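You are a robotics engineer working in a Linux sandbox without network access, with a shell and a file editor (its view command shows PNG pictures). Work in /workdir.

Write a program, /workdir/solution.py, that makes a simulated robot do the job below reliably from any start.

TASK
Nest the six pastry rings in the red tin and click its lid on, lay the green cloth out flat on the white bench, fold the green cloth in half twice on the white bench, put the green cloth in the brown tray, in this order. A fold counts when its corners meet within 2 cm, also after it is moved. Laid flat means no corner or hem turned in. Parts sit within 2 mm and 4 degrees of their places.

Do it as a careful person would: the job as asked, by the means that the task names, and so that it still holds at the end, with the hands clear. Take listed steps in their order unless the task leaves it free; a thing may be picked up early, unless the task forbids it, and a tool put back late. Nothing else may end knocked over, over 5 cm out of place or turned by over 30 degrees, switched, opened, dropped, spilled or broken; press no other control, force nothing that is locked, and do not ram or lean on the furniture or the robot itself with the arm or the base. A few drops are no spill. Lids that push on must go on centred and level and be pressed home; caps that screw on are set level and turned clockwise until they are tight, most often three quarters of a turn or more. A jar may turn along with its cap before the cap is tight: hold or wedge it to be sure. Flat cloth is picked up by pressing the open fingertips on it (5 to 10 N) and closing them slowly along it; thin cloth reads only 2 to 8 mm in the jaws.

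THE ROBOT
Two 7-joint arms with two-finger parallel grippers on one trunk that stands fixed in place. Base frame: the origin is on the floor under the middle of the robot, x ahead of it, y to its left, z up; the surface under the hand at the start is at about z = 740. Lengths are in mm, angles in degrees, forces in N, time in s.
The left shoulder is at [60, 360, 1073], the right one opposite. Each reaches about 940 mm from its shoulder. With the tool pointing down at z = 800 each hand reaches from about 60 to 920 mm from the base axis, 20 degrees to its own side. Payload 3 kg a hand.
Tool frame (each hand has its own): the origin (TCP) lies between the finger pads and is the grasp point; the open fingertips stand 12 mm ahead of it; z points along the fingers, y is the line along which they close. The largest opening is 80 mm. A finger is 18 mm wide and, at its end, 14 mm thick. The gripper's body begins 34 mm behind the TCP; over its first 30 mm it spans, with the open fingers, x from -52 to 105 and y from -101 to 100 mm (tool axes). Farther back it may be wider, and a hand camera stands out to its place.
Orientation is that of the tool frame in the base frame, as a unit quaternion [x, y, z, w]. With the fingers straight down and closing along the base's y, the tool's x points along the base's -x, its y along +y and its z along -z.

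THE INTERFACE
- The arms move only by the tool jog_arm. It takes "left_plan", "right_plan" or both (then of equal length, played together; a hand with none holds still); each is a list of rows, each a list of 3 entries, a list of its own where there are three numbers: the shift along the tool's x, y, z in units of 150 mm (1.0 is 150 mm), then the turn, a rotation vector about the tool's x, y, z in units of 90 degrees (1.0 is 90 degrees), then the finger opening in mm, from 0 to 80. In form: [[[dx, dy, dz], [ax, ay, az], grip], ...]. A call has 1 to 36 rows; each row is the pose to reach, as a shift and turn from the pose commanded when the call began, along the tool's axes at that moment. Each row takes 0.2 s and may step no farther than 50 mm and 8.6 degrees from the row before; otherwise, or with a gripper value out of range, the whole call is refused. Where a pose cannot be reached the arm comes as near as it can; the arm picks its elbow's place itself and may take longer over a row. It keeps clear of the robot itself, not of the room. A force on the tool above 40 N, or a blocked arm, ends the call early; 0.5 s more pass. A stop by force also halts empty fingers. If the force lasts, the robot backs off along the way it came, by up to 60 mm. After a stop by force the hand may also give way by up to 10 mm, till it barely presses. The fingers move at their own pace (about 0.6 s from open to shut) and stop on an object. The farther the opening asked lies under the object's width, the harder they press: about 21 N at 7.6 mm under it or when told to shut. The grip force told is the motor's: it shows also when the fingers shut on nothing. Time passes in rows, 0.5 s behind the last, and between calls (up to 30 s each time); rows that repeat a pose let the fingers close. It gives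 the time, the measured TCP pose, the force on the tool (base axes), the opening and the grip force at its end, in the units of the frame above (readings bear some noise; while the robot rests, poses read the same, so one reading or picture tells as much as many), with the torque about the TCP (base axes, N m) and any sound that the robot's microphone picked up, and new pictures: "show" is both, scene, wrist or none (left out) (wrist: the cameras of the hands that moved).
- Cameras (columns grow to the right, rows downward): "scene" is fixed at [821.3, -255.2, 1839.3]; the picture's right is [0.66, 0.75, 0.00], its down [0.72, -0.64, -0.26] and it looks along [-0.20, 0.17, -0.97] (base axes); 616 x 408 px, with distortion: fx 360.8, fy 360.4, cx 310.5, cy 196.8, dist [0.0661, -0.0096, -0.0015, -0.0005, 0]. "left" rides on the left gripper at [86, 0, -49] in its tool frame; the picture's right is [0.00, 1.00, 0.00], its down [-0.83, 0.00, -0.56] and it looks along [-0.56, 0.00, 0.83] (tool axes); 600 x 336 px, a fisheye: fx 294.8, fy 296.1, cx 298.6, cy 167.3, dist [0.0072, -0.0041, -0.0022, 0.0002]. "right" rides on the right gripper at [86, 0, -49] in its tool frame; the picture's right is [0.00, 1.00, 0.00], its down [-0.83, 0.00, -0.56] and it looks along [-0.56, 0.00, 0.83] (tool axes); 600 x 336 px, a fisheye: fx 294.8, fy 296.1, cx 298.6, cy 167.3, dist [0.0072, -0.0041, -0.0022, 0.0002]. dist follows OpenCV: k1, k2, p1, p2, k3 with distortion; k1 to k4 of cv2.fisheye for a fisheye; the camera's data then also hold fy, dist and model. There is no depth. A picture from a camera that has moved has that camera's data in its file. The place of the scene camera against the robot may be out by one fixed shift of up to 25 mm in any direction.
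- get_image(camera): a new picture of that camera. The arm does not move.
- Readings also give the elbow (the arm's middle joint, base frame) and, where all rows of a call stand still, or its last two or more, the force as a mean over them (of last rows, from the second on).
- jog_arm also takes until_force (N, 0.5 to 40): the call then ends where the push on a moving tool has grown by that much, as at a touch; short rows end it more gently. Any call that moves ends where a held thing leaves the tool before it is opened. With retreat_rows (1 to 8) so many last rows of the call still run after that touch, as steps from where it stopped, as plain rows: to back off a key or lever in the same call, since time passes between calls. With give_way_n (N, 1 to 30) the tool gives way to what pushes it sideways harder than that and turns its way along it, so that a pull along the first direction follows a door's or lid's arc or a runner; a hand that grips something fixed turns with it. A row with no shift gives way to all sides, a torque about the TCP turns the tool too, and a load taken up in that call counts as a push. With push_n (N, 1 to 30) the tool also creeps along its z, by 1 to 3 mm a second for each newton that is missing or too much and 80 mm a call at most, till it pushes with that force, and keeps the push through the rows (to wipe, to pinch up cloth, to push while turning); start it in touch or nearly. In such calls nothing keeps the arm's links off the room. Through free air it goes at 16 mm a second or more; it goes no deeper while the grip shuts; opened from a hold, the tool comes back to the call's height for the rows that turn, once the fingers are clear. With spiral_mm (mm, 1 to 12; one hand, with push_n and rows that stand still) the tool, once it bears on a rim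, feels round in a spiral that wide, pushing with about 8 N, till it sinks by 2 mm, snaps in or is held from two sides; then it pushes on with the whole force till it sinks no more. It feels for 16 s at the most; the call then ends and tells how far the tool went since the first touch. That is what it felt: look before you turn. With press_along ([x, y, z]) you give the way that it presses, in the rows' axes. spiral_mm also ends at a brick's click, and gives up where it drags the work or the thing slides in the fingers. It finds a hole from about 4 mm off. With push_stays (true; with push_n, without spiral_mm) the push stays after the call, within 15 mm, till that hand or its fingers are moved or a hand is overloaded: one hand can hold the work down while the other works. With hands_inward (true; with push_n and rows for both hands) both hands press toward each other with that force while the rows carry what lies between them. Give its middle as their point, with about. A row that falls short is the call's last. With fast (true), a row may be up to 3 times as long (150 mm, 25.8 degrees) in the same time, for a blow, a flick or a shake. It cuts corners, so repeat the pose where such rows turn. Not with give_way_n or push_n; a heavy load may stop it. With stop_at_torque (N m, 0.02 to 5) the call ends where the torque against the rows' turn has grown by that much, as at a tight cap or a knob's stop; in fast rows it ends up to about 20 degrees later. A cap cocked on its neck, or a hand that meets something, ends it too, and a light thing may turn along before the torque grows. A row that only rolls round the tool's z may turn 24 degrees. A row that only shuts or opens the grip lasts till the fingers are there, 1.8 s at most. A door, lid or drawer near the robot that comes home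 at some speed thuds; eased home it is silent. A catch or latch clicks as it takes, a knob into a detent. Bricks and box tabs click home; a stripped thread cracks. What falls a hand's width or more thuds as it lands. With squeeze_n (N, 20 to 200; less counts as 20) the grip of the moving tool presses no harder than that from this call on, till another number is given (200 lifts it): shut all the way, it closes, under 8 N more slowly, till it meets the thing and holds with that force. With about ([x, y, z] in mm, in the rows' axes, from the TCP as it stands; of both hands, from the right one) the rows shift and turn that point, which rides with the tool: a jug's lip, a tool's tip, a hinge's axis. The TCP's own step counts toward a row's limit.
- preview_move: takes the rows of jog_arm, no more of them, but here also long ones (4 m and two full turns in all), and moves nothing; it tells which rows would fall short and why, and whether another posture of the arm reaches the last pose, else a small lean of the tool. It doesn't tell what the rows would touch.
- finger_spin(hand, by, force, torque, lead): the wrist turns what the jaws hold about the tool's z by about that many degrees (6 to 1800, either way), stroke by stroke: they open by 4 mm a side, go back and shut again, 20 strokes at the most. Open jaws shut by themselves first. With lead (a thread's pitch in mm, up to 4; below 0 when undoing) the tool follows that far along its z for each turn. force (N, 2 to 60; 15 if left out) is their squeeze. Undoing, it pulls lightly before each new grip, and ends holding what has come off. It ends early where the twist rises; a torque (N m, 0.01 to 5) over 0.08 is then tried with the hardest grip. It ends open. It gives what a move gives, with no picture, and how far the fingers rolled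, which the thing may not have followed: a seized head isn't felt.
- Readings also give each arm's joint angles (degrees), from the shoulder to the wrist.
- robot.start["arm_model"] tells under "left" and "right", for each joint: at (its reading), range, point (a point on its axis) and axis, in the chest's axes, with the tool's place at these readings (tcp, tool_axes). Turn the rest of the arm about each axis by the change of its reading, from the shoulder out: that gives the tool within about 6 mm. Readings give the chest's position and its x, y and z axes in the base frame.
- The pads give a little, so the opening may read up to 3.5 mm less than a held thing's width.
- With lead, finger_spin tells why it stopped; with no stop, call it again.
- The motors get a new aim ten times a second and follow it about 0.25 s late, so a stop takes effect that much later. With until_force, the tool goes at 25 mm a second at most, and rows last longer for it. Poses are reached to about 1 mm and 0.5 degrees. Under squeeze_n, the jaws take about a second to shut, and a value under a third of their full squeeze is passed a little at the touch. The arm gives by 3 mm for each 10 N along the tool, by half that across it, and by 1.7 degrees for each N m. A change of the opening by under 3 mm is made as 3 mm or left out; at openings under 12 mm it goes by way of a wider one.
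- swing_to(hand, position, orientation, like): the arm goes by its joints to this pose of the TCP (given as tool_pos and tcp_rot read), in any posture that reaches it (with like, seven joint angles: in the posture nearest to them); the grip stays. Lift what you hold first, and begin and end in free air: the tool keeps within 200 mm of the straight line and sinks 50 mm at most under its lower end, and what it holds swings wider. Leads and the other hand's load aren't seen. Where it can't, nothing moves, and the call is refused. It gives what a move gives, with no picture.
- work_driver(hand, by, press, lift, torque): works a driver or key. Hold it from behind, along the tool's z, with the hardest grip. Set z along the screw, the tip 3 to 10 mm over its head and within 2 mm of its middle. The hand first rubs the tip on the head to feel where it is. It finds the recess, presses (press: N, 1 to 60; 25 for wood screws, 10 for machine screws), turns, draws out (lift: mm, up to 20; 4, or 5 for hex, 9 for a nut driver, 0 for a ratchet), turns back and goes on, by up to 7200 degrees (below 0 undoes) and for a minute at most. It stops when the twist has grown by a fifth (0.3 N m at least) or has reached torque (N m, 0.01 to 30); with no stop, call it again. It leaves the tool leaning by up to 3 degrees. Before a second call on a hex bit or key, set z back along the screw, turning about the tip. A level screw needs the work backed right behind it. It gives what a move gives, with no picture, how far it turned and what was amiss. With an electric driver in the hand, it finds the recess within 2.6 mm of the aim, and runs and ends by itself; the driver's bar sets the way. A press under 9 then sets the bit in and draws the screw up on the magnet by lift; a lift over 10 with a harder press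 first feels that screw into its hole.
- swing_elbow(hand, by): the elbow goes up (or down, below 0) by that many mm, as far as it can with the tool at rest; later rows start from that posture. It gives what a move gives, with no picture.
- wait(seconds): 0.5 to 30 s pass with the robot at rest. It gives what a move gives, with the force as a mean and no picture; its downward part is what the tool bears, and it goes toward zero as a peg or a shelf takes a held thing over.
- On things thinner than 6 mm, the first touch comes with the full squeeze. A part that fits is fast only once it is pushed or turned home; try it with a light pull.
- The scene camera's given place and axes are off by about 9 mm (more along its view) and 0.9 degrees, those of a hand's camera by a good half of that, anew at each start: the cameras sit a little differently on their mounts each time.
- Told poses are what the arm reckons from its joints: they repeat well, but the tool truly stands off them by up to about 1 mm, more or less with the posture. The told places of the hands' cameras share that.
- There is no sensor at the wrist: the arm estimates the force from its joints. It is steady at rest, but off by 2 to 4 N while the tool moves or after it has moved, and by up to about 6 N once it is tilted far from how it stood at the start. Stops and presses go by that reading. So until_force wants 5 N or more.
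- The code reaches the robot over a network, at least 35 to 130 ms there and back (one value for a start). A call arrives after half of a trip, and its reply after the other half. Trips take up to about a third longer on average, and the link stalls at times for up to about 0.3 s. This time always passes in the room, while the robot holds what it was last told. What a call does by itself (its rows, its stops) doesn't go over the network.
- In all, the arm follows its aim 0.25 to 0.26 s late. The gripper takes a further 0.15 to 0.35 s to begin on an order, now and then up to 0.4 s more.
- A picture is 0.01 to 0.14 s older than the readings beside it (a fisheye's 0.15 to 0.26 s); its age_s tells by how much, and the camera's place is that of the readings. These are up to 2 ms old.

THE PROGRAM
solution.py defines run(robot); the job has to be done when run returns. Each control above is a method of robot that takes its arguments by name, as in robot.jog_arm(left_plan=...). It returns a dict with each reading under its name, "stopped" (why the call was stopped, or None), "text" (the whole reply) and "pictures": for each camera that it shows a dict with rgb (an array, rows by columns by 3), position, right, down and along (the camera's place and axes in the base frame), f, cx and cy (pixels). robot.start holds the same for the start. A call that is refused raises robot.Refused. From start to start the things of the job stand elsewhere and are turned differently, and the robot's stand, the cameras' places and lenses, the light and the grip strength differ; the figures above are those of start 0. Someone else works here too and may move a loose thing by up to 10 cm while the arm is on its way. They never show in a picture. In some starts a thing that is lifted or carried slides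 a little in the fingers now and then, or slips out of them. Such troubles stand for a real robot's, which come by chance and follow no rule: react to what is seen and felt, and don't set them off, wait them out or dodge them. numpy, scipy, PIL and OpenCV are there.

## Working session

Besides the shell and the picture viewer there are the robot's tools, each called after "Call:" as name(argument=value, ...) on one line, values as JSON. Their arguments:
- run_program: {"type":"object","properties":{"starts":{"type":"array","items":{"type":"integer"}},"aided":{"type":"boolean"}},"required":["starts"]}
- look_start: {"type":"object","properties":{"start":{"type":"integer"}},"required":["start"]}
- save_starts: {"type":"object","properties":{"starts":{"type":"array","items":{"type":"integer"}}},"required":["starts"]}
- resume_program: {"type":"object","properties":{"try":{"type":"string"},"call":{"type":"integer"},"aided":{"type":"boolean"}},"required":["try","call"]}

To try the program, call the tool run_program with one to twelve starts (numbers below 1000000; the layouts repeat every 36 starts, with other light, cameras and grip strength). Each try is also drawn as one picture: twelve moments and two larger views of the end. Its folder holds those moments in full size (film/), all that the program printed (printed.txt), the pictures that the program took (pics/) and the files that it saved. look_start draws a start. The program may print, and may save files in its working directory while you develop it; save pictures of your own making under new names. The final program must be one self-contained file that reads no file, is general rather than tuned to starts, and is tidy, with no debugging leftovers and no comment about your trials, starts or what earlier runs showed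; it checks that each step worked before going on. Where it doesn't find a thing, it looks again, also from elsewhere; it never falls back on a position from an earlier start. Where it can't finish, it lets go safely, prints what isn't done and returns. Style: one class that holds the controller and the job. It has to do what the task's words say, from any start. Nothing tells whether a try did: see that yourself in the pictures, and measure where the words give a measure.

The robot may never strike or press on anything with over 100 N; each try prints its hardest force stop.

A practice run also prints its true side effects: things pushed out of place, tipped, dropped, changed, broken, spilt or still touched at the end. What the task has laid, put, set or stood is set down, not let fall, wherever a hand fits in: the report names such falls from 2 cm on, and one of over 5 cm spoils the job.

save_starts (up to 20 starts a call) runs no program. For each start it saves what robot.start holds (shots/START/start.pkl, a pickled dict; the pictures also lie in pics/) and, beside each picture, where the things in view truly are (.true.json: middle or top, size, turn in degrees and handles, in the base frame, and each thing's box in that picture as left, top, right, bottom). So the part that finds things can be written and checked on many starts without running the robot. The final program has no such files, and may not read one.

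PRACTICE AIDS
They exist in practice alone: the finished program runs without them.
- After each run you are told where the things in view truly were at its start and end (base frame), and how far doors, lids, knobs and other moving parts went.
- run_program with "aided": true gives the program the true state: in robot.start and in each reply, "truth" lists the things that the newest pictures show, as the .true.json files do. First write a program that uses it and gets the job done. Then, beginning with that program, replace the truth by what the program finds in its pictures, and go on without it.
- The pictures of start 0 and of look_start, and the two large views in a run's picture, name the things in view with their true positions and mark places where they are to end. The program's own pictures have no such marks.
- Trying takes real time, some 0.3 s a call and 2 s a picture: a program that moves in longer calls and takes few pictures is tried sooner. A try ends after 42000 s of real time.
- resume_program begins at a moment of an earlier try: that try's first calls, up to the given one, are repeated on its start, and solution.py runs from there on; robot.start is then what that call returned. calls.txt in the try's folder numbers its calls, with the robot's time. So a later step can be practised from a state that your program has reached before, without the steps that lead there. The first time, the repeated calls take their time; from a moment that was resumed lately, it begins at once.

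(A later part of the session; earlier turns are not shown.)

```bash
cd /workdir && cat src/40_rings.py src/50_room.py
```

```text
    # ------------------------------------------------------------ finding the tin and its rings

    def survey(self, names):
        """Looks over the bench until these things are found; returns the pictures."""
        views = [((420, 280), 380, 0), ((700, 280), 380, 0), ((560, 130), 330, -85),
                 ((560, 420), 330, -85), ((800, 100), 260, 0), ((800, 430), 260, 0),
                 ((330, 100), 260, 0), ((330, 430), 260, 0), ((560, -150), 330, -30)]
        self.park(RIGHT)
        shots, found = [], {name: [] for name in ROUND}
        for xy, height, yaw in views:
            shots.append(self.look_from(LEFT, self.view_pose(LEFT, np.array(xy), height, yaw)))
            for name in {*names, "lid"}:
                found[name] += [fit for fit in detect_round(shots[-1], name)
                                if fit.match > (0.5 if name == "tin" else 0.62)]
            best = {name: best_supported(found[name]) for name in ROUND}
            if best["lid"] is not None:         # the lid's wall looks like the tin's band
                best["tin"] = best_supported(
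                    [fit for fit in found["tin"] if np.linalg.norm(fit.foot - best["lid"].foot) > 45])
            if all(best[name] is not None for name in names) and len(shots) >= 2:
                break
        for name in names:
            if best[name] is None:
                raise Failed(f"the {label(name)} is not found")
            self.places[name] = best[name].foot
        return shots

    def calibrate(self, shots):
        """Finds how the hand cameras sit on their mounts, from views of the rings all round."""
        rings = np.array([self.places[name][:2] for name in RINGS])
        middle = (rings.mean(axis=0) + [560, 280]) / 2
        shots.append(self.look_from(LEFT, self.view_pose(LEFT, middle, 270, self.bearing(LEFT, middle) + 80)))
        near = min(rings[1:], key=lambda xy: np.linalg.norm(xy - [560, 280]))
        for twist in (85, -5, -95, -185):
            shots.append(self.look_from(LEFT, pose_at(near, 824, self.bearing(LEFT, near) + twist), z=824))
        shots.append(self.look_from(LEFT, self.view_pose(LEFT, middle, 270, self.bearing(LEFT, middle) - 175)))
        self.park(LEFT)
        near = min(rings, key=lambda xy: np.linalg.norm(xy - [480, -50]))
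        for twist, xy, height in ((0, (middle + near) / 2, 330), (0, near, 150), (90, near, 150),
                                  (-80, near, 190)):
            shots.append(self.look_from(RIGHT, self.view_pose(RIGHT, xy, height, self.bearing(RIGHT, xy) + twist)))
        self.park(RIGHT)
        mounts, self.places = adjust_mounts(shots, self.places, self.mount)
        self.mount.update(mounts)
        green = sum(map_of(shot, colour_mask(shot, "cloth") * shot.visible, BENCH_Z + 25) for shot in shots[:2])
        green = cv2.morphologyEx((green > 0.5).astype(np.uint8), cv2.MORPH_OPEN, disc(9))
        self.pile = to_bench(np.argwhere(green[::6, ::6])[:, ::-1] * 6)
        self.near_edge = bench_edge(shots[:2], rings.mean(axis=0), direction(180))[0]
        self.left_edge = bench_edge(shots[:2], rings.mean(axis=0), direction(90))[1]

    def locate(self, shot, name):
        """Updates a thing's place from a close picture; gives how far off it was, or None."""
        known = self.places[name]
        fit = fit_round(shot, name, known)
        if fit.match < 0.6 or np.linalg.norm(fit.foot - known) > 6:
            rival = {"tin": "lid", "lid": "tin"}.get(name)
            fits = [fit for fit in [fit] + detect_round(shot, name)
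                    if fit.match >= 0.6 and np.linalg.norm(fit.foot - known) < 130
                    and (rival is None or np.linalg.norm(fit.foot - self.places[rival]) > 40)]
            if not fits:
                return None
            fit = max(fits, key=lambda fit: fit.match * fit.count)
        self.places[name] = fit.foot - (self.tin_bias * sight(shot, fit.foot) if name == "tin" else 0)
        return float(np.linalg.norm(self.places[name] - known))

    def look_at_tin(self):
        """Two close pictures of the tin from different sides; updates its place."""
        for _ in range(4):
            hand = self.tin_hand()
            self.park(OTHER[hand])
            tin, here = self.places["tin"], self.pose(hand)
            views = [view for tilt in TILTS for twist in range(-180, 91, 15) for view in close_views(
                pose_at(tin, tin[2] + 36, self.bearing(hand, tin) + SIDE[hand] * twist, tilt))
                if self.slack(hand, view) > 5]
            sides = [heading(tin - view[:3] - tool_axes(view) @ CAMERA) for view in views]

            def effort(pair):
                a, b = (views[i] for i in pair)
                return (abs(a[3] - here[3]) / 2 + abs(a[3] - b[3]) + 4 * (a[4] + b[4])
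                        + 5 * max(0, 88 - abs(wrap(sides[pair[0]] - sides[pair[1]]))))

            shots = []
            for index in min(np.ndindex(len(views), len(views)), key=effort):
                near = np.linalg.norm(self.pose(hand)[:2] - tin[:2]) < 130
                shots.append(self.look_from(hand, views[index], z=0 if near else 840))
                off = self.locate(shots[-1], "tin")
                if off is None:
                    self.find_again("tin")
                if off is None or off > 15:
                    break
            else:
                fits = [fit_round(shot, "tin", self.places["tin"]).foot for shot in shots]
                self.places["tin"], bias = cross_bearings(shots, fits)
                self.tin_bias = float(np.clip((self.tin_bias + bias) / 2 if self.tin_bias else bias, -2, 2))
                return shots
        raise Failed("the tin is not where it was seen")

    def notice_moves(self, shot, skip):
        """Notes the other loose things that a picture shows elsewhere; tells whether any is."""
        moved = False
        for name in set(self.places) - {skip, "tin", *self.nested}:
            fits = [fit for fit in detect_round(shot, name) if fit.match > 0.8 and fit.count > 40]
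            if fits and 12 < np.linalg.norm(fits[0].foot - self.places[name]) < 130:
                self.places[name], moved = fits[0].foot, True
        return moved

    # ------------------------------------------------------------ planning grasps

    def obstacles(self, skip):
        """Rows of x, y, radius and top of what stands on the bench."""
        rows = []
        for name, foot in self.places.items():
            if name not in skip and name not in self.nested:
                rows.append([*foot[:2], ROUND[name][1], BENCH_Z + (34 if name == "tin" else 31)])
                if name == "lid":
                    rows.append([*foot[:2], KNOB / 2, BENCH_Z + KNOB_TOP])
        return np.reshape(rows, (-1, 4))

    def clearance(self, pose, opening, skip):
        """The least distance of the hand's parts from the things round about."""
        fingers = [[x, side * (opening / 2 + y), z] for x in (-9, 9) for side in (-1, 1)
                   for y, z in ((0, TIP), (14, TIP), (20, -4), (30, -18))]
        body = [[x, y, -34] for x in (-52, -20, 20, 60, 105) for y in range(-100, 101, 25)]
        points = pose[:3] + np.array(fingers + body) @ tool_axes(pose).T
        things = np.vstack([self.obstacles(skip),
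                            np.c_[self.pile, np.tile([-8, BENCH_Z + 40], (len(self.pile), 1))]])
        level = np.linalg.norm(points[:, None, :2] - things[:, :2], axis=2) - things[:, 2]
        return float(np.maximum(level, 2 * (points[:, None, 2] - things[:, 3])).min(initial=100))

    def best_grasp(self, hand, name, foot, tilt):
        """The cost and pose of the best grasp, with this tilt, of a thing whose foot is there."""
        options = [(np.inf, None)]
        skip = (name, "tin") if foot[2] > BENCH_Z else (name,)
        for twist in range(-180, 91, 15):
            yaw = self.bearing(hand, foot) + SIDE[hand] * twist
            pose = pose_at(foot, foot[2] + hold_height(name), yaw, tilt)
            slack = min(self.slack(hand, pose), self.slack(hand, shifted(pose, 60 * UP)),
                        self.slack(hand, self.close_view(hand, pose)))
            room = self.clearance(pose, width(name) + 12, skip) if slack > 0 else 0
            if room > 2:
                cost = abs(twist) / 30 + tilt / 3 + max(0, 16 - room) + max(0, 25 - slack) / 3
                options.append((cost, pose))
        return min(options, key=lambda option: option[0])

    def close_view(self, hand, grasp):
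        """The close view of a grasp's place that is easier to reach."""
        return min(close_views(grasp),
                   key=lambda pose: abs(np.linalg.norm(pose[:2] - self.shoulder[hand][:2]) - 550))

    def seat(self, name):
        return self.places["tin"] + UP * (LID_SEAT if name == "lid" else TIN_FLOOR)

    def plan_transfer(self, name):
        """The hand and grasp for a thing, and where it goes: onto the tin or, failing that, nearer."""
        for target, hands in ((self.seat(name), [self.tin_hand()]), (self.free_spot(name), HANDS)):
            plans = []
            for hand in hands:
                for tilt in TILTS:
                    pick, place = (self.best_grasp(hand, name, foot, tilt) for foot in (self.places[name], target))
                    plans.append(SimpleNamespace(cost=pick[0] + place[0], hand=hand, pick=pick[1],
                                                 place=place[1], final=target[2] > BENCH_Z))
            plan = min(plans, key=lambda plan: plan.cost)
            if np.isfinite(plan.cost):
                return plan
        raise Failed(f"no hand can grasp the {label(name)}")

    def tin_hand(self):
        """The left hand if it can work at the tin, else the right."""
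        able = any(self.best_grasp(LEFT, "lid", self.seat("lid"), tilt)[1] is not None for tilt in TILTS)
        return LEFT if able else RIGHT

    def free_spot(self, name):
        """A place in easy reach of both hands that is as far from the things as can be."""
        things = np.vstack([self.obstacles((name,))[:, :2], self.pile])
        middle = np.mean([foot[:2] for foot in self.places.values()], axis=0)
        spots = [middle + [dx, dy] for dx in range(-100, 101, 20) for dy in range(-160, 121, 20)]

        def merit(xy):
            reaches = [np.linalg.norm(xy - self.shoulder[hand][:2]) for hand in HANDS]
            return (min(np.linalg.norm(things - xy, axis=1).min(), 120) - abs(reaches[0] - 540) / 5
                    - max(0, reaches[1] - 760) / 3)

        return np.r_[max(spots, key=merit), BENCH_Z]

    # ------------------------------------------------------------ moving the rings and the lid

    def pick_up(self, name):
        """Takes a ring or the lid; gives the plan for it."""
        for _ in range(5):
            plan = self.plan_transfer(name)
            hand, pick = plan.hand, plan.pick
            self.park(OTHER[hand])
            self.grip[hand] = min(width(name) + 12, 80.0)
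            shot = self.look_from(hand, self.close_view(hand, pick), z=840)
            off = self.locate(shot, name)
            if off is None:
                self.find_again(name)
            elif not self.notice_moves(shot, name) and off < 8:
                break
        else:
            raise Failed(f"the {label(name)} is not where it was seen")
        pick[:2] = self.places[name][:2]
        self.go(hand, shifted(pick, 45 * UP), shifted(pick, 22 * UP), speed=150)
        self.grasp(hand, name, pick, self.places[name])
        return plan

    def grasp(self, hand, name, pose, foot):
        """Goes down to a pose and grips the thing whose foot is there."""
        if self.go(hand, shifted(pose, -self.off_centre[hand] * tool_axes(pose)[:, 1]), until_force=8):
            self.fingers([hand], 0)
        if self.grip[hand] or abs(self.gap(hand) - width(name) + 0.5) > 3.5:
            self.release(hand)
            raise Failed(f"the grasp of the {label(name)} missed")
        pose = self.pose(hand)
        self.load[hand] = name
        self.hold = (foot - pose[:3]) @ tool_axes(pose)
        self.hold[1] = self.off_centre[hand]

    def carry(self, hand, goal):
        """Carries the held thing to a pose, no higher than the things on the way call for."""
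        name, start = self.load[hand], self.pose(hand)
        route = self.route(hand, start, goal, goal[2])
        track = np.array([a[:2] + (b[:2] - a[:2]) * t for a, b in zip(route, route[1:])
                          for t in np.linspace(0, 1, 25)])
        things = np.vstack([self.obstacles((name,)),
                            np.c_[self.pile, np.tile([0, BENCH_Z + 70], (len(self.pile), 1))]])
        distance = np.linalg.norm(track[:, None] - things[:, :2], axis=2).min(axis=0) - things[:, 2]
        top = things[distance < ROUND[name][1] + 15, 3].max(initial=BENCH_Z + 34)
        z = top + 9 + hold_height(name)
        if start[2] < z - 3:
            self.go(hand, raised(start, z), speed=120, dwell=1)
        if not self.state["stopped"]:
            self.travel(hand, goal, z, speed=170, dwell=3)
        if abs(self.gap(hand) - width(name) + 0.5) > 4 or self.state["stopped"]:
            raise Failed(f"the {label(name)} slipped")

    def held(self, shot, name):
        """The fit of the thing in the fingers: as it was taken, unless it is clearly seen to have slid."""
        axes = tool_axes(shot.pose)
        foot = shot.pose[:3] + axes @ self.hold
        fit = fit_round(shot, name, foot, reaches=(8, 4, 2))
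        slid = max((fit_round(shot, name, foot - UP * sunk, np.eye(3), hinges=[axes[:, 1]], reaches=(14, 6, 2))
                    for sunk in (0, 6)), key=lambda fit: fit.match)
        if fit.match < np.clip(slid.match - 0.12, 0.55, 0.75) or np.linalg.norm(fit.foot - foot) > 3:
            return slid
        aside = (fit.foot - foot) @ axes[:, 1]
        self.off_centre[shot.hand] = self.hold[1] + 0.7 * aside
        fit.foot += (foot + aside * axes[:, 1] - fit.foot) / 2
        return fit

    def aim(self, hand, place):
        """Brings the held thing over the tin; gives the pose at which it would sit in its seat."""
        name = self.load[hand]
        for _ in range(5):
            place[:2] = self.places["tin"][:2]
            self.carry(hand, self.close_view(hand, place))
            shot = self.shoot(hand)
            fit = self.held(shot, name)
            if fit.match < 0.55 or fit.axis[2] < np.cos(np.radians(4.5)):
                raise Failed(f"the {label(name)} has shifted in the fingers")
            hide_round(shot, name, fit.foot, fit.axis)
            off = self.locate(shot, "tin")
            if off is None:
                raise Failed("the tin is not where it was seen")
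            if off < 4:
                return np.r_[self.seat(name) + shot.pose[:3] - fit.foot, shot.pose[3:]]
        raise Failed(f"the {label(name)} could not be brought over the tin")

    def release(self, hand):
        self.fingers([hand], max(self.gap(hand) + (0 if self.grip[hand] else 11), 11))
        self.load[hand] = None
        self.go(hand, shifted(self.pose(hand), 40 * UP), speed=150)

    def set_down(self, hand, pose):
        """Sets the held thing on the bench."""
        name = self.load[hand]
        self.carry(hand, shifted(pose, 45 * UP))
        self.go(hand, shifted(pose, -6 * UP), until_force=6)
        self.places[name] = np.r_[pose[:2], BENCH_Z]
        self.release(hand)

    def lower_into_seat(self, hand, seated):
        """Lowers the held thing from clear above the rings; tells whether it went all the way."""
        lid = self.load[hand] == "lid"
        above = shifted(seated, (30 if lid else 36) * UP)
        self.go(hand, raised(above, max(above[2], self.pose(hand)[2] - 5)), speed=150)
        self.settle(hand, above)
        if self.go(hand, shifted(seated, (14 if lid else 5) * UP), until_force=6):
            self.settle(hand, shifted(seated, (14 if lid else 5) * UP))
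            self.go(hand, shifted(seated, -4 * UP), until_force=6)
        return self.pose(hand)[2] < seated[2] + (7 if lid else 3.5)

    def bring_to_tin(self, name):
        """Picks a thing up and lowers it into its seat; gives the hand, which still holds it."""
        plan = self.pick_up(name)
        if not plan.final:
            self.set_down(plan.hand, plan.place)
            plan = self.pick_up(name)
        if not (plan.final and self.lower_into_seat(plan.hand, self.aim(plan.hand, plan.place))):
            raise Failed(f"the {label(name)} did not go into its seat")
        return plan.hand

    def offset_in_tin(self, name):
        """How far a ring stands from the middle of the tin, or None if it is not seen there."""
        shots, offsets = self.look_at_tin(), []
        for shot in shots:
            tin = fit_round(shot, "tin", self.places["tin"]).foot + TIN_FLOOR * UP
            fit = max((fit_round(shot, name, tin, reaches=reaches)
                       for reaches in ((3, 2), (8, 3, 2), (30, 8, 3, 2))), key=lambda fit: fit.match)
            if fit.match < 0.45:
                return None
            offsets.append(fit.foot - tin)
        offset, bias = cross_bearings(shots, offsets, self.places["tin"])
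        return offset if abs(bias) < 4 else None

    def centre_ring(self, name):
        """Checks that the outermost ring stands in the middle of the tin, and shifts it if not."""
        for _ in range(4):
            offset = self.offset_in_tin(name)
            if offset is None or np.linalg.norm(offset) < 0.9:
                return
            hand, foot = self.tin_hand(), self.seat(name) + offset
            grasp = min((self.best_grasp(hand, name, foot, tilt) for tilt in TILTS), key=lambda option: option[0])[1]
            self.grip[hand] = min(width(name) + 12, 80.0)
            self.travel(hand, shifted(grasp, 22 * UP), z=0)
            self.grasp(hand, name, grasp, foot)
            pose = self.pose(hand)
            grasp = shifted(pose, (self.seat(name) - pose[:3] - tool_axes(pose) @ self.hold) * [1, 1, 0])
            self.settle(hand, shifted(grasp, 2.5 * UP))
            self.go(hand, shifted(grasp, -3 * UP), until_force=6)
            self.release(hand)

    def nest_ring(self, name):
        if name not in self.nested:
            self.release(self.bring_to_tin(name))
            self.nested.append(name)
        self.centre_ring(name)

    def close_tin(self, name):
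        self.snapped = False
        hand = self.bring_to_tin(name)
        for force in (20, 27, 30, 30):
            if not self.snapped:
                self.fingers([hand], *[0] * 8, push_n=force, press_along=(-UP @ tool_axes(self.pose(hand))).tolist())
        if not self.snapped:
            raise Failed("the lid did not click")
        self.release(hand)
        self.nested.append(name)

    # ------------------------------------------------------------ mishaps with the rings and the lid

    def put_aside(self, hand):
        """Frees a hand: what it holds is set down on a free spot."""
        name = self.load[hand]
        if name is not None and name not in self.nested and self.gap(hand) > width(name) - 5:
            pose = self.pose(hand)
            spot = self.free_spot(name)
            yaw = pose[3] + self.bearing(hand, spot) - self.bearing(hand, pose)
            try:
                self.set_down(hand, pose_at(spot, BENCH_Z + hold_height(name), yaw, *pose[4:]))
            except Failed:
                pass
        if self.load[hand] is not None:
            if name not in self.nested:
                self.places[name] = np.r_[self.pose(hand)[:2], BENCH_Z]
            self.release(hand)

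    def find_again(self, name):
        """Finds a thing that was dropped or moved; stands it up if it has fallen on its side."""
        hand = self.tin_hand()
        self.park(OTHER[hand])
        for height, yaw in ((260, 0), (200, -80), (360, 60)):
            xy = self.places[name][:2]
            shot = self.look_from(hand, self.view_pose(hand, xy, height, self.bearing(hand, xy) + SIDE[hand] * yaw))
            self.notice_moves(shot, name)
            fits = [fit for fit in detect_round(shot, name) if fit.match > 0.65 and (
                name != "tin" or "lid" in self.nested or np.linalg.norm(fit.foot - self.places["lid"]) > 45)]
            lying = detect_lying(shot, name) if name in RINGS else None
            if lying is not None and not (fits and fits[0].match > lying.match):
                return self.stand_up(hand, name, lying)
            if fits:
                self.places[name] = fits[0].foot
                return None
        return self.survey([name])

    def stand_up(self, hand, name, fit):
        """Takes a ring that lies on its side and tips it onto its end."""
        radius, middle = ROUND[name][1], fit.foot + 15 * fit.axis
        yaw = self.bearing(hand, middle) + wrap(heading(fit.axis) - self.bearing(hand, middle), 180)
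        self.grip[hand] = min(width(name) + 12, 80.0)
        shot = self.look_from(hand, pose_at(middle, middle[2] + 75, yaw))
        fit = detect_lying(shot, name)
        if fit is None:
            raise Failed(f"the {label(name)} has rolled away")
        middle = fit.foot + 15 * fit.axis
        self.places[name] = np.r_[middle[:2], BENCH_Z]
        pick = max((pose_at(middle + along * fit.axis, max(middle[2], BENCH_Z + 16),
                            yaw + wrap(heading(fit.axis) - yaw, 180), -12) for along in (0, 6, -6, 12, -12, 17, -17)),
                   key=lambda pose: min(self.clearance(pose, self.grip[hand], (name,)), 2))
        self.go(hand, shifted(pick, 60 * UP), shifted(pick, (radius + 16) * UP), speed=150)
        self.grasp(hand, name, pick, middle)
        spot = self.free_spot(name)
        place = pose_at(spot, BENCH_Z + 18 + radius / 2, self.bearing(hand, spot), 47)
        self.carry(hand, shifted(place, 50 * UP))
        self.go(hand, shifted(place, -8 * UP), until_force=6)
        self.places[name] = spot
        self.release(hand)

    def take_stock(self, name):
        """After a mishap with a thing: sees to the rings in the tin, and finds the thing."""
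        if name in RINGS and name not in self.nested and self.offset_in_tin(name) is not None:
            self.nested.append(name)
        if name not in self.nested:
            if self.nested:
                self.centre_ring(self.nested[-1])
            self.find_again(name)

    def fill_tin(self):
        self.calibrate(self.survey(list(ROUND)))
        self.look_at_tin()
        for name in (*RINGS, "lid"):
            for attempt in range(6):
                try:
                    if attempt:
                        self.take_stock(name)
                    (self.close_tin if name == "lid" else self.nest_ring)(name)
                    break
                except Failed:
                    for hand in HANDS:
                        self.put_aside(hand)
                    if attempt == 5:
                        raise

    # ------------------------------------------------------------ making room

    def slide_tin(self, xy):
        """Takes the closed tin by its knob and shifts it, barely off the bench, without turning it."""
        for _ in range(6):
            hand, foot = self.tin_hand(), self.seat("lid")
            if np.linalg.norm(foot[:2] - xy) < 12:
                return
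            self.park(OTHER[hand])
            grasps = [pose_at(foot, foot[2] + hold_height("lid"), self.bearing(hand, foot) + SIDE[hand] * twist, tilt)
                      for tilt in TILTS for twist in sorted(range(-180, 91, 15), key=abs)]
            grasp = max(grasps, key=lambda pose: min(8, self.slack(hand, self.close_view(hand, pose)), self.path_slack(
                hand, [shifted(pose, 50 * UP), pose, np.r_[xy, pose[2:]], np.r_[xy, pose[2] + 50, pose[3:]]])))
            self.grip[hand] = KNOB + 16
            fits = detect_round(self.look_from(hand, self.close_view(hand, grasp)), "lid", foot[2])
            if not fits:
                self.places["lid"] = self.places["tin"]
                self.find_again("lid")
            self.places["tin"] = np.r_[(fits[0].foot if fits else self.places["lid"])[:2], BENCH_Z]
            if fits and np.linalg.norm(fits[0].foot - foot) < 12:
                grasp[:2] = fits[0].foot[:2]
                with suppress(Failed):
                    self.shift_tin(hand, grasp, xy)
        raise Failed("the tin could not be shifted")

    def shift_tin(self, hand, grasp, xy):
        self.go(hand, shifted(grasp, 45 * UP), shifted(grasp, 20 * UP), speed=150)
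        self.grasp(hand, "lid", grasp, self.seat("lid"))
        start = shifted(self.pose(hand), 2 * UP)
        goal = np.r_[xy, start[2:]]
        ease = np.r_[unit(goal - start)[:2], 0.0] * min(6, np.linalg.norm(goal - start) / 8)
        if self.go(hand, start, shifted(start, ease), shifted(start, 3 * ease), shifted(goal, -3 * ease),
                   shifted(goal, -ease), goal, speed=100):
            self.go(hand, shifted(goal, -5 * UP), until_force=6)
        self.places["tin"] = np.r_[self.pose(hand)[:2], BENCH_Z]
        self.release(hand)

    def find_tray(self):
        """Looks for the tray, first where it was last seen."""
        spots = [(x, y) for y in (-420, -200) for x in (560, 420, 700)]
        self.grip[RIGHT] = 80.0
        for xy in ([] if self.tray is None else [self.tray.middle]) + spots:
            for _ in range(2):
                tray = detect_tray(self.look_from(RIGHT, self.view_pose(RIGHT, np.array(xy, float), 440)))
                if tray is None:
                    break
                if np.linalg.norm(tray.middle - xy) < 70:
                    self.tray = tray
                    return
                xy = tray.middle
        raise Failed("the tray is not found")

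    def slide_tray(self, xy, axis):
        """Takes the tray by a long rim and slides it to a place, with its long sides at this heading.

        It turns at the right end of the bench, clear of the cloth.
        """
        self.park(LEFT)
        for _ in range(5):
            self.find_tray()
            start, goal = np.r_[self.tray.middle, self.tray.axis], np.r_[xy, axis]
            if np.linalg.norm(goal[:2] - start[:2]) < 10 and abs(goal[2] - start[2]) < 4:
                return
            right, left = sorted((start, goal), key=lambda place: place[1])
            bend = np.r_[left[0], right[1], left[2]] if left[1] - right[1] > 40 else (start + goal) / 2
            places = [start + share * (bend - start) for share in (0, 0.04, 0.15, 0.36, 0.57, 0.78, 0.95)]
            places += [bend + share * (goal - bend) for share in (0.05, 0.22, 0.43, 0.64, 0.85, 0.96, 1)]
            path = [pose_at(place[:2] + (TRAY[1] / 2 - 1) * across(direction(place[2])), TRAY_RIM_Z + 2, place[2])
                    for place in places]
            self.grip[RIGHT] = 24.0
            self.travel(RIGHT, shifted(path[0], 24 * UP), z=830, dwell=2)
            if self.go(RIGHT, path[0], until_force=6):
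                self.fingers([RIGHT], 0, 0)
                if self.gap(RIGHT) > LEAST_GAP and self.go(RIGHT, *path[1:], speed=100):
                    self.tray.middle = xy
                self.fingers([RIGHT], 16, 16)
            self.go(RIGHT, shifted(self.pose(RIGHT), 50 * UP), speed=150)
        raise Failed("the tray could not be slid")

    def make_room(self):
        """Chooses where on the bench to work on the cloth, and takes the tin out of the way."""
        self.park(LEFT)
        self.find_tray()
        self.tray_home, self.tin_home = (self.tray.middle, self.tray.axis), self.places["tin"][:2]
        self.work = np.array([max(self.near_edge + 190, 600), max(self.tray.corners[:, 1].max() + 305, 0)])
        self.cloth = self.work
        aside = np.array([730, self.left_edge - 80])
        if self.places["tin"][1] < aside[1] - 30 or self.places["tin"][0] < aside[0] - 100:
            self.slide_tin(aside)
```

```bash
cd /workdir && cat src/60_cloth.py
```

```text
    # ------------------------------------------------------------ seeing the cloth

    def cloth_outline(self, shots, z=BENCH_Z + 2):
        """The cloth's outline in some pictures, and the points at which their view cuts it off."""
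        mask, seen = colour_map(shots, "cloth", z)
        mask[:, int(to_cells([0, self.left_edge - 15])[0]):] = 0
        points = border(mask)
        if points is None:
            return None, []
        clear = cv2.erode(seen.astype(np.uint8), disc(9)).astype(np.float32)
        return points, points[sample(clear, to_cells(points)) < 0.5]

    def see_cloth(self, height=450.0, z=BENCH_Z + 2):
        """The whole outline of the cloth as it lies, with the hands off it."""
        spots = [self.cloth] + [self.work + [dx, dy] for dy in (0, -350, 300) for dx in (-100, 150)]
        for xy in spots:
            shots = []
            for _ in range(4):
                hand = RIGHT if xy[1] < 130 else LEFT
                self.park(OTHER[hand])
                self.grip[hand] = 80.0
                shots.append(self.look_from(hand, self.view_pose(hand, xy, height)))
                points, cut = self.cloth_outline(shots, z)
                if points is None:
                    break
                self.cloth = points.mean(axis=0)
                if not len(cut) or len(shots) == 4:
                    return points
                xy = (self.cloth + nearest(cut, cut.mean(axis=0))) / 2
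        raise Failed("the cloth is not found")

    def is_free(self, xy):
        """Whether fingers can press here: on the bench, clear of the tin and of the tray's rim."""
        return (10 < xy[0] - self.near_edge < DEEPEST + 20 and abs(depth_in(self.tray.corners, xy)) > 28
                and np.linalg.norm(xy - self.places["tin"][:2]) > 90)

    # ------------------------------------------------------------ handling the cloth

    def pinch_pose(self, hand, xy, yaw, best_tilt=0.0):
        """A pose within reach that has both fingertips on the bench, either side of a line along the yaw."""
        middle = self.bearing(hand, xy) - SIDE[hand] * 45
        yaw = middle + wrap(yaw - middle)
        return max((pose_at(xy, PRESS_Z, yaw, tilt) for tilt in (best_tilt, 0, 8, -8, 16, -15, 24)),
                   key=lambda pose: min(self.slack(hand, pose), self.slack(hand, raised(pose, 840)), 10))

    def corner_pose(self, hand, corner, depth=CORNER_DEPTH):
        return self.pinch_pose(hand, corner.tip + depth * corner.inward, heading(corner.inward))

    def can_pinch(self, hand, corner):
        pose = self.corner_pose(hand, corner)
        return self.is_free(pose[:2]) and self.slack(hand, pose) > 3

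    def pair_poses(self, pair):
        poses = {}
        for hand, toe in ((LEFT, pair.left_toe), (RIGHT, pair.right_toe)):
            xy = np.array(pair[:2]) + SIDE[hand] * pair.span / 2 * direction(pair.line)
            pose = pose_at(xy, pair.z, pair.line - 90 - SIDE[hand] * toe, splay(pair.span))
            poses[hand] = turned(pose, direction(pair.line), pair.pitch)
        return poses

    def lean_pair(self, poses):
        """These poses within reach; the right hand leans away from a left one that leans toward it."""
        left = self.lean(LEFT, poses[LEFT])
        toward = np.degrees(np.arcsin(tool_axes(left)[:2, 2] @ unit((poses[LEFT] - poses[RIGHT])[:2])))
        return {LEFT: left, RIGHT: self.lean(RIGHT, poses[RIGHT], toward if toward > 12 and left[2] > 1000 else 0)}

    def as_held(self, like):
        """A pair like this one, but placed where the hands are."""
        left, right = self.pose(LEFT)[:3], self.pose(RIGHT)[:3]
        return Pair(*(left + right) / 2, 90 + wrap(heading(left - right) - 90), np.linalg.norm((left - right)[:2]), *like[5:])

    def rub(self, openings, ways=None, force=7.5):
        """Presses the fingertips on the cloth and takes them slowly along it to these openings.

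        Given a level direction for each, the hands follow it by half of what their fingers close,
        so that the rest of the cloth stays where it is.
        """
        def plan(hand):
            now = min(self.gap(hand), 80)
            gaps = [self.grip[hand]] * 3 + [*np.linspace(now, openings[hand], count)] + [openings[hand]] * 2
            way = np.r_[ways[hand] if ways else (0, 0), 0] @ tool_axes(self.pose(hand)) / 300
            return [[(way * (max(now, 4) - max(before, 4))).tolist(), [0, 0, 0], float(gap)]
                    for before, gap in zip([now] * 4 + gaps[3:], gaps)]

        count = 2 + int(max(abs(self.gap(hand) - openings[hand]) for hand in openings) / (4 if ways else 9))
        for push in ({"push_n": force}, {}, {}):        # fingers that jam on the bench go on without the push
            self.jog({hand: plan(hand) for hand in openings}, **push)
            if not self.state["stopped"]:
                break
            self.grip.update({hand: min(self.gap(hand), 80) for hand in openings})
        self.grip.update(openings)

    def touch_down(self, poses):
        """From above these poses, sets the open fingertips on the cloth."""
        def descend(height, **options):
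            return self.move({hand: [raised(pose, PRESS_Z + height)] for hand, pose in poses.items()}, **options)

        if not descend(34, speed=150, dwell=2):
            raise Failed("the hands did not get to the cloth")
        if descend(12, until_force=8):
            descend(-4, speed=10, until_force=5)

    def pinch(self, poses, ways=None):
        self.touch_down(poses)
        bare = [hand for hand in poses if self.pose(hand)[2] < PRESS_Z + 0.9]
        if bare and len(poses) == 1:        # both fingers stand beside the cloth, and would jam on the bench
            self.go(bare[0], raised(self.pose(bare[0]), PRESS_Z + 1.5), dwell=1)
            self.fingers(bare, *np.linspace(self.grip[bare[0]], 0, 7), 0, 0)
        else:
            self.rub({hand: 0.0 for hand in poses}, ways, 10.0 if ways else 7.5)
        missed = [hand for hand in poses if not LEAST_GAP < self.gap(hand) < 25]
        if missed:
            self.move({hand: [shifted(self.pose(hand), 6 * UP)] for hand in missed}, speed=40)
            self.fingers(missed, 20, 40, 40)
            self.lift_hands(missed)
            raise Failed("a pinch missed the cloth")

    def pinch_corner(self, hand, corner, grips=CORNER_GRIPS, clear=840.0):
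        """Pinches a corner, if need be farther in and wider; gives how far from its tip."""
        for depth, opening in grips:
            pose = self.corner_pose(hand, corner, depth)
            self.grip[hand] = opening
            self.travel(hand, raised(pose, clear), z=clear)
            with suppress(Failed):
                self.pinch({hand: pose})
                return depth
        raise Failed("a pinch missed the cloth")

    def hover(self, poses, points, opening):
        """Takes both hands above these poses, checks that the cloth still has this outline, and gives their pictures."""
        apart = 50 * unit((poses[LEFT] - poses[RIGHT])[:2])
        for hand in sorted(HANDS, key=lambda hand: SIDE[hand] * self.pose(hand)[1]):
            self.grip[hand] = opening
            self.travel(hand, self.lean(hand, raised(shifted(poses[hand], SIDE[hand] * apart), 880)))
        self.move({hand: [raised(pose, 840)] for hand, pose in poses.items()}, dwell=2)
        shots = {hand: self.shoot(hand) for hand in HANDS}
        if any(has_moved(shot, points) for shot in shots.values()):
            raise Failed("the cloth has been moved")
        return shots

    def lift_hands(self, hands, by=70.0):
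        self.move({hand: [self.lean(hand, shifted(self.pose(hand), by * UP))] for hand in hands}, speed=120)

    def holding(self):
        """The hands that hold cloth."""
        return [hand for hand in HANDS if self.grip[hand] < 5 and self.gap(hand) > LEAST_GAP]

    def check_hold(self, hands, arrived=True):
        if set(hands) - set(self.holding()):
            raise Failed("the cloth slipped")
        if not arrived:
            raise Failed("the hands were held up")

    def move_pair(self, *pairs, **options):
        """Takes both hands through some pairs of poses; tells whether they got there."""
        stations = [self.as_held(pairs[0])]
        for pair in pairs:
            count = 1 + int(abs(pair.line - stations[-1].line) / 12)
            stations += [Pair(*row) for row in np.linspace(stations[-1], pair, count + 1)[1:]]
        poses = [self.lean_pair(self.pair_poses(station)) for station in stations[1:]]
        return self.move({hand: [pose[hand] for pose in poses] for hand in HANDS}, **options)

    def carry_cloth(self, *pairs, stops=False, **options):
        self.check_hold(HANDS, self.move_pair(*pairs, **options) or stops)

    def stretch(self, pair):
        """Goes to a pair's place and takes the hands apart, to its span or until the cloth is taut; gives the span."""
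        self.carry_cloth(pair._replace(span=min(self.as_held(pair).span, pair.span - 20) - 15), dwell=2)
        self.carry_cloth(pair, speed=14, until_force=5, stops=True)
        return self.as_held(pair).span - (15 if self.state["stopped"] else 0)

    def lay(self, end, way, hang):
        """Lays down what hangs this far from both hands, which go forward (1) or back (-1) to the end."""
        def before(distance, height):
            return ahead(end, -way * distance, BENCH_Z + height)

        self.carry_cloth(before(hang + RUN_UP, hang + 45), speed=180, dwell=4, stops=True)
        self.carry_cloth(before(hang + RUN_UP - 30, hang + RUN_UP / 4 - 13), before(hang - 55, hang - 42),
                         before(30, 45), before(0, TIP + 10), speed=120, dwell=1)
        self.cloth = np.array(before(hang / 2, 0)[:2])

    def iron(self, poses, way):
        """Unrolls a flap: at each pose one finger pins the cloth while the other, a little raised, strokes this way."""
        poses = {hand: turned(pose, across(way), -1.5) for hand, pose in poses.items()}
        self.grip.update(dict.fromkeys(poses, 0.0))
        self.move({hand: [raised(pose, PRESS_Z + 48)] for hand, pose in poses.items()}, speed=150, dwell=2)
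        self.touch_down(poses)
        self.rub(dict.fromkeys(poses, 80.0), dict.fromkeys(poses, -way), 10.0)
        self.lift_hands(poses, 40)

    def smooth_corners(self, under=0.0, stroke=14.0):
        """Lets go of two corners, with so much cloth under them, and strokes them outward."""
        poses = {hand: shifted(self.pinch_pose(hand, self.pose(hand)[:2], self.pose(hand)[3]), (1 + under) * UP)
                 for hand in HANDS}
        self.move({hand: [shifted(pose, 6 * UP), pose] for hand, pose in poses.items()}, speed=20)
        self.fingers(HANDS, 16, 32, 48, 48)
        self.move({hand: [shifted(pose, -stroke * direction(pose[3]))] for hand, pose in poses.items()}, speed=30)
        self.lift_hands(HANDS)

    def put_down(self):
        """Lowers whatever cloth the hands hold onto the work place, and frees them."""
        hands = self.holding()
        if any(self.pose(hand)[2] > 830 for hand in hands):
            if len(hands) == 1:
                self.fingers([OTHER[hands[0]]], 40)
                self.park(OTHER[hands[0]])
            poses = {hand: self.pose(hand) for hand in hands}
            shift = self.work - np.mean([pose[:2] for pose in poses.values()], axis=0)
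            top = max(900, *(pose[2] for pose in poses.values()))
            self.move({hand: [self.lean(hand, pose_at(pose[:2] + by, z, pose[3]))
                              for by, z in ((0, top), (shift, top), (shift, 790))] for hand, pose in poses.items()})
            self.cloth = self.work
        self.fingers(HANDS, 20, 40, 40)
        low = [hand for hand in HANDS if self.pose(hand)[2] < SAFE_Z]
        if low:
            self.lift_hands(low, 90)

    # ------------------------------------------------------------ spreading the cloth

    def trail(self, hand, length):
        """Hangs the cloth from a hand and lays its lower end out on the bench; gives where that should be."""
        side, middle = SIDE[hand], np.array([min(self.work[0], 580), np.clip(self.work[1] + 40, -35, 35)])

        def at(offset, height):
            return self.lean(hand, pose_at(middle + [0, side * offset], BENCH_Z + height, -side * 80))

        here = self.pose(hand)
        self.check_hold([hand], self.go(hand, self.lean(hand, raised(here, max(here[2], 860))),
                                        at(-150, length + 20), dwell=4))
        self.check_hold([hand], self.go(hand, at(20, length - 130), at(0.93 * length - 150, 0.31 * length)))
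        return middle - [0, side * 70]

    def take_tail(self, hand):
        """The other hand trails the cloth; this one pinches its free end, which is a corner."""
        length, away = DIAGONAL, np.array([0.0, SIDE[hand]])
        for _ in range(3):
            self.park(hand)
            expected = self.trail(OTHER[hand], length)
            self.grip[hand] = 80.0
            points = self.cloth_outline([self.look_from(hand, self.view_pose(hand, expected, 330))])[0]
            short = 300 if points is None else expected @ away - (points @ away).max()
            if short < 150:
                break
            length -= 0.7 * short
        else:
            raise Failed("the end of the cloth is not found")
        tip = points[np.argmax(points @ away)]
        ends = [corner for corner in find_corners(points) if (tip - corner.tip) @ away < 25
                and corner.inward @ away < -0.3] or [SimpleNamespace(tip=tip, inward=-away, flaw=0)]
        self.pinch_corner(hand, min(ends, key=lambda corner: corner.flaw - corner.tip @ away / 2))

    def take_anywhere(self, points, attempt):
        """Pinches the cloth at what looks most like a corner, on later attempts elsewhere."""
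        middle = points.mean(axis=0)
        spots = sorted(find_corners(points), key=lambda corner: 4 * corner.flaw - np.linalg.norm(corner.tip - middle))[:3]
        spots += [SimpleNamespace(tip=xy - [CORNER_DEPTH, 0], inward=direction(0))
                  for xy in (middle, *(points[::40] + middle) / 2) if depth_in(points, xy) > 20]
        options = [(hand, spot) for spot in spots for hand in [RIGHT if spot.tip[1] < 40 else LEFT]
                   if self.can_pinch(hand, spot)]
        if not options:
            raise Failed("the cloth is out of reach")
        hand, spot = options[attempt % len(options)]
        self.park(OTHER[hand])
        self.pinch_corner(hand, spot, clear=860)

    def hand_over(self, hand):
        """Both hands hold the cloth; the other one lets go, close by this one."""
        other, here = OTHER[hand], self.pose(hand)
        beside = pose_at(here[:2] - [0, SIDE[hand] * 300], here[2] + 90, self.pose(other)[3])
        self.go(other, self.lean(other, beside))
        self.fingers([other], 20, 40, 40)
        self.lift_hands([other])

    def lay_by_diagonal(self, at_corner):
        """From the hold of one hand, finds two opposite corners and lays the cloth down folded between them."""
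        end = Pair(min(self.work[0] - 150, self.near_edge + DEEPEST - 400), self.work[1] + 40, 0.0, 90.0, DIAGONAL - 37)
        for turn in range(int(at_corner), 5):
            hand = OTHER[self.holding()[0]]
            self.take_tail(hand)
            if turn:
                span = self.stretch(ahead(end, 190, BENCH_Z + 380))
                if span > LENGTH - 10 * turn:
                    self.lay(end._replace(span=span), -1, 305)
                    return self.smooth_corners()
            self.hand_over(hand)
            self.check_hold([hand])
        raise Failed("the cloth is tangled")

    def landing(self, edge, over):
        """How the cloth is laid by a long edge: where the hands end, which way they go, and how much hangs from them."""
        toe, way, hang = 90 + 45 * edge.way, -edge.way if over else edge.way, BREADTH - 42
        x = self.work[0] + way * (BREADTH / 2 - (55 if over else INSET))
        x = min(x, self.near_edge + DEEPEST - (hang + RUN_UP if way < 0 else 30))
        return Pair(x, self.work[1], 0.0, 90.0, LENGTH - 58, toe, toe), way, hang

    def can_take(self, edge):
        """Whether both hands can pinch an edge, and then lay the cloth by it."""
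        end, way, hang = self.landing(edge, False)
        first = self.pair_poses(ahead(end, -way * (hang + RUN_UP - 30), BENCH_Z + hang))
        return abs(wrap(edge.line - end.line, 180)) < 58 and all(
            self.can_pinch(hand, edge.corners[hand]) and self.slack(hand, self.lean(hand, first[hand])) > 0
            for hand in HANDS)

    def upper_edge(self, points):
        """Of a cloth folded along its diagonal, the long edge whose hem is seen to run on over the other layer."""
        edges = crossing_edges(points)
        if not edges:
            return None
        spot = edges[0].notch + 30 * np.mean([edge.onward for edge in edges], axis=0)
        hand = RIGHT if spot[1] < 60 else LEFT
        self.park(OTHER[hand])
        shots = [self.look_from(hand, self.view_pose(hand, spot, 170, yaw)) for yaw in (0, -SIDE[hand] * 165)]
        seams = [sum(seam_contrast(shot, edge.notch + 10 * edge.onward, edge.onward) for shot in shots)
                 for edge in edges]
        edge = edges[np.argmax(seams)]
        return edge if (len(edges) > 1 or seams[0] > 0.06) and self.can_take(edge) else None

    def choose_edge(self, points, lays):
        """The long edge to take next, or None, and whether to turn the cloth over by it.

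        Corners straighten while they hang free, so the edges are taken by turns.  A corner that
        lands turned in and stays so lies under the cloth, and can be opened once that is turned
        over.  A hem that was turned in at both holds stays so, and calls for a fresh start.
        """
        share = area(points) / (LENGTH * BREADTH)
        if share < 0.64:
            return (self.upper_edge(points) if share > 0.38 and len(lays) < 2 else None), False
        if len(lays) > 6 or sum(lay.span < LENGTH - 72 for lay in lays[-2:]) == 2:
            return None, False
        edges = [edge for edge in long_edges(points) if self.can_take(edge)]
        if not lays:
            return min(edges, default=None, key=lambda edge: edge.flaw), False
        over = not lays[-1].over and any(lays[-1].way * (corner.tip - points.mean(axis=0))[0] < 0
                                         for corner in turned_corners(points, 11))
        return max(edges, default=None, key=lambda edge: (edge.way == lays[-1].way) == over), over

    def lay_by_edge(self, edge, points, over):
        """Hangs the cloth from the corners of an edge and lays it out, the same side up or turned over."""
        self.hover({hand: self.corner_pose(hand, edge.corners[hand]) for hand in HANDS}, points, CORNER_OPENING)
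        for hand in sorted(HANDS, key=lambda hand: edge.corners[hand].flaw):
            self.pinch_corner(hand, edge.corners[hand])
        self.lift_hands(HANDS, 90)
        end, way, hang = self.landing(edge, over)
        middle = ahead(end, -way * (hang / 2 + 50), BENCH_Z + hang + 80)
        self.carry_cloth(self.as_held(middle)._replace(x=self.work[0], y=self.work[1], z=BENCH_Z + 280, line=edge.line))
        span = self.stretch(middle)
        self.lay(end._replace(span=span), way, hang)
        if over:
            self.fingers(HANDS, 15, 30, 40, 40)
            self.lift_hands(HANDS)
        else:
            self.smooth_corners()
        return SimpleNamespace(way=way, over=over, span=span)

    def open_corner(self, corner):
        """Irons a corner outward, which opens it if it lies turned in on top."""
        hand = RIGHT if corner.tip[1] < self.cloth[1] else LEFT
        self.park(OTHER[hand])
        for inside in (2 * corner.size + 30, max(2 * corner.size - 12, 42))[int(corner.size < 12):]:
            xy = corner.tip - inside * corner.way
            pose = max((self.pinch_pose(hand, xy, heading(corner.way) + turn) for turn in (90, -90)), key=lambda pose: (
                min(self.slack(hand, shifted(pose, 40 * corner.way)), 10), -abs(pose[3] - self.pose(hand)[3])))
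            if self.slack(hand, shifted(pose, 40 * corner.way)) > 0 and self.is_free(xy + 40 * corner.way):
                self.travel(hand, raised(pose, PRESS_Z + 48), z=PRESS_Z + 48)
                self.iron({hand: pose}, corner.way)

    def spread(self):
        """Works on the cloth until it lies flat, its long sides along the bench; gives its outline."""
        lays, ironed, mishaps = [], False, 0
        while self.state["clock"] < PATIENCE:
            try:
                at_corner = len(self.holding()) == 1
                if not at_corner:
                    points = self.see_cloth()
                    if turned_corners(points, 6) and not ironed:
                        ironed = True
                        for corner in turned_corners(points, 6):
                            self.open_corner(corner)
                        continue
                    if lies_flat(points) and self.can_fold(points):
                        return points
                    edge, over = self.choose_edge(points, lays) if mishaps % 4 < 3 else (None, False)
                    if edge is not None:
                        lays, ironed = lays + [self.lay_by_edge(edge, points, over)], False
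                        continue
                    self.take_anywhere(points, mishaps)
                lays, ironed = [], False
                self.lay_by_diagonal(at_corner)
                mishaps = 0
            except Failed:
                mishaps += 1
                if len(self.holding()) != 1 or mishaps % 3 == 0:
                    self.put_down()
        raise Failed("the cloth does not come to lie flat")
```

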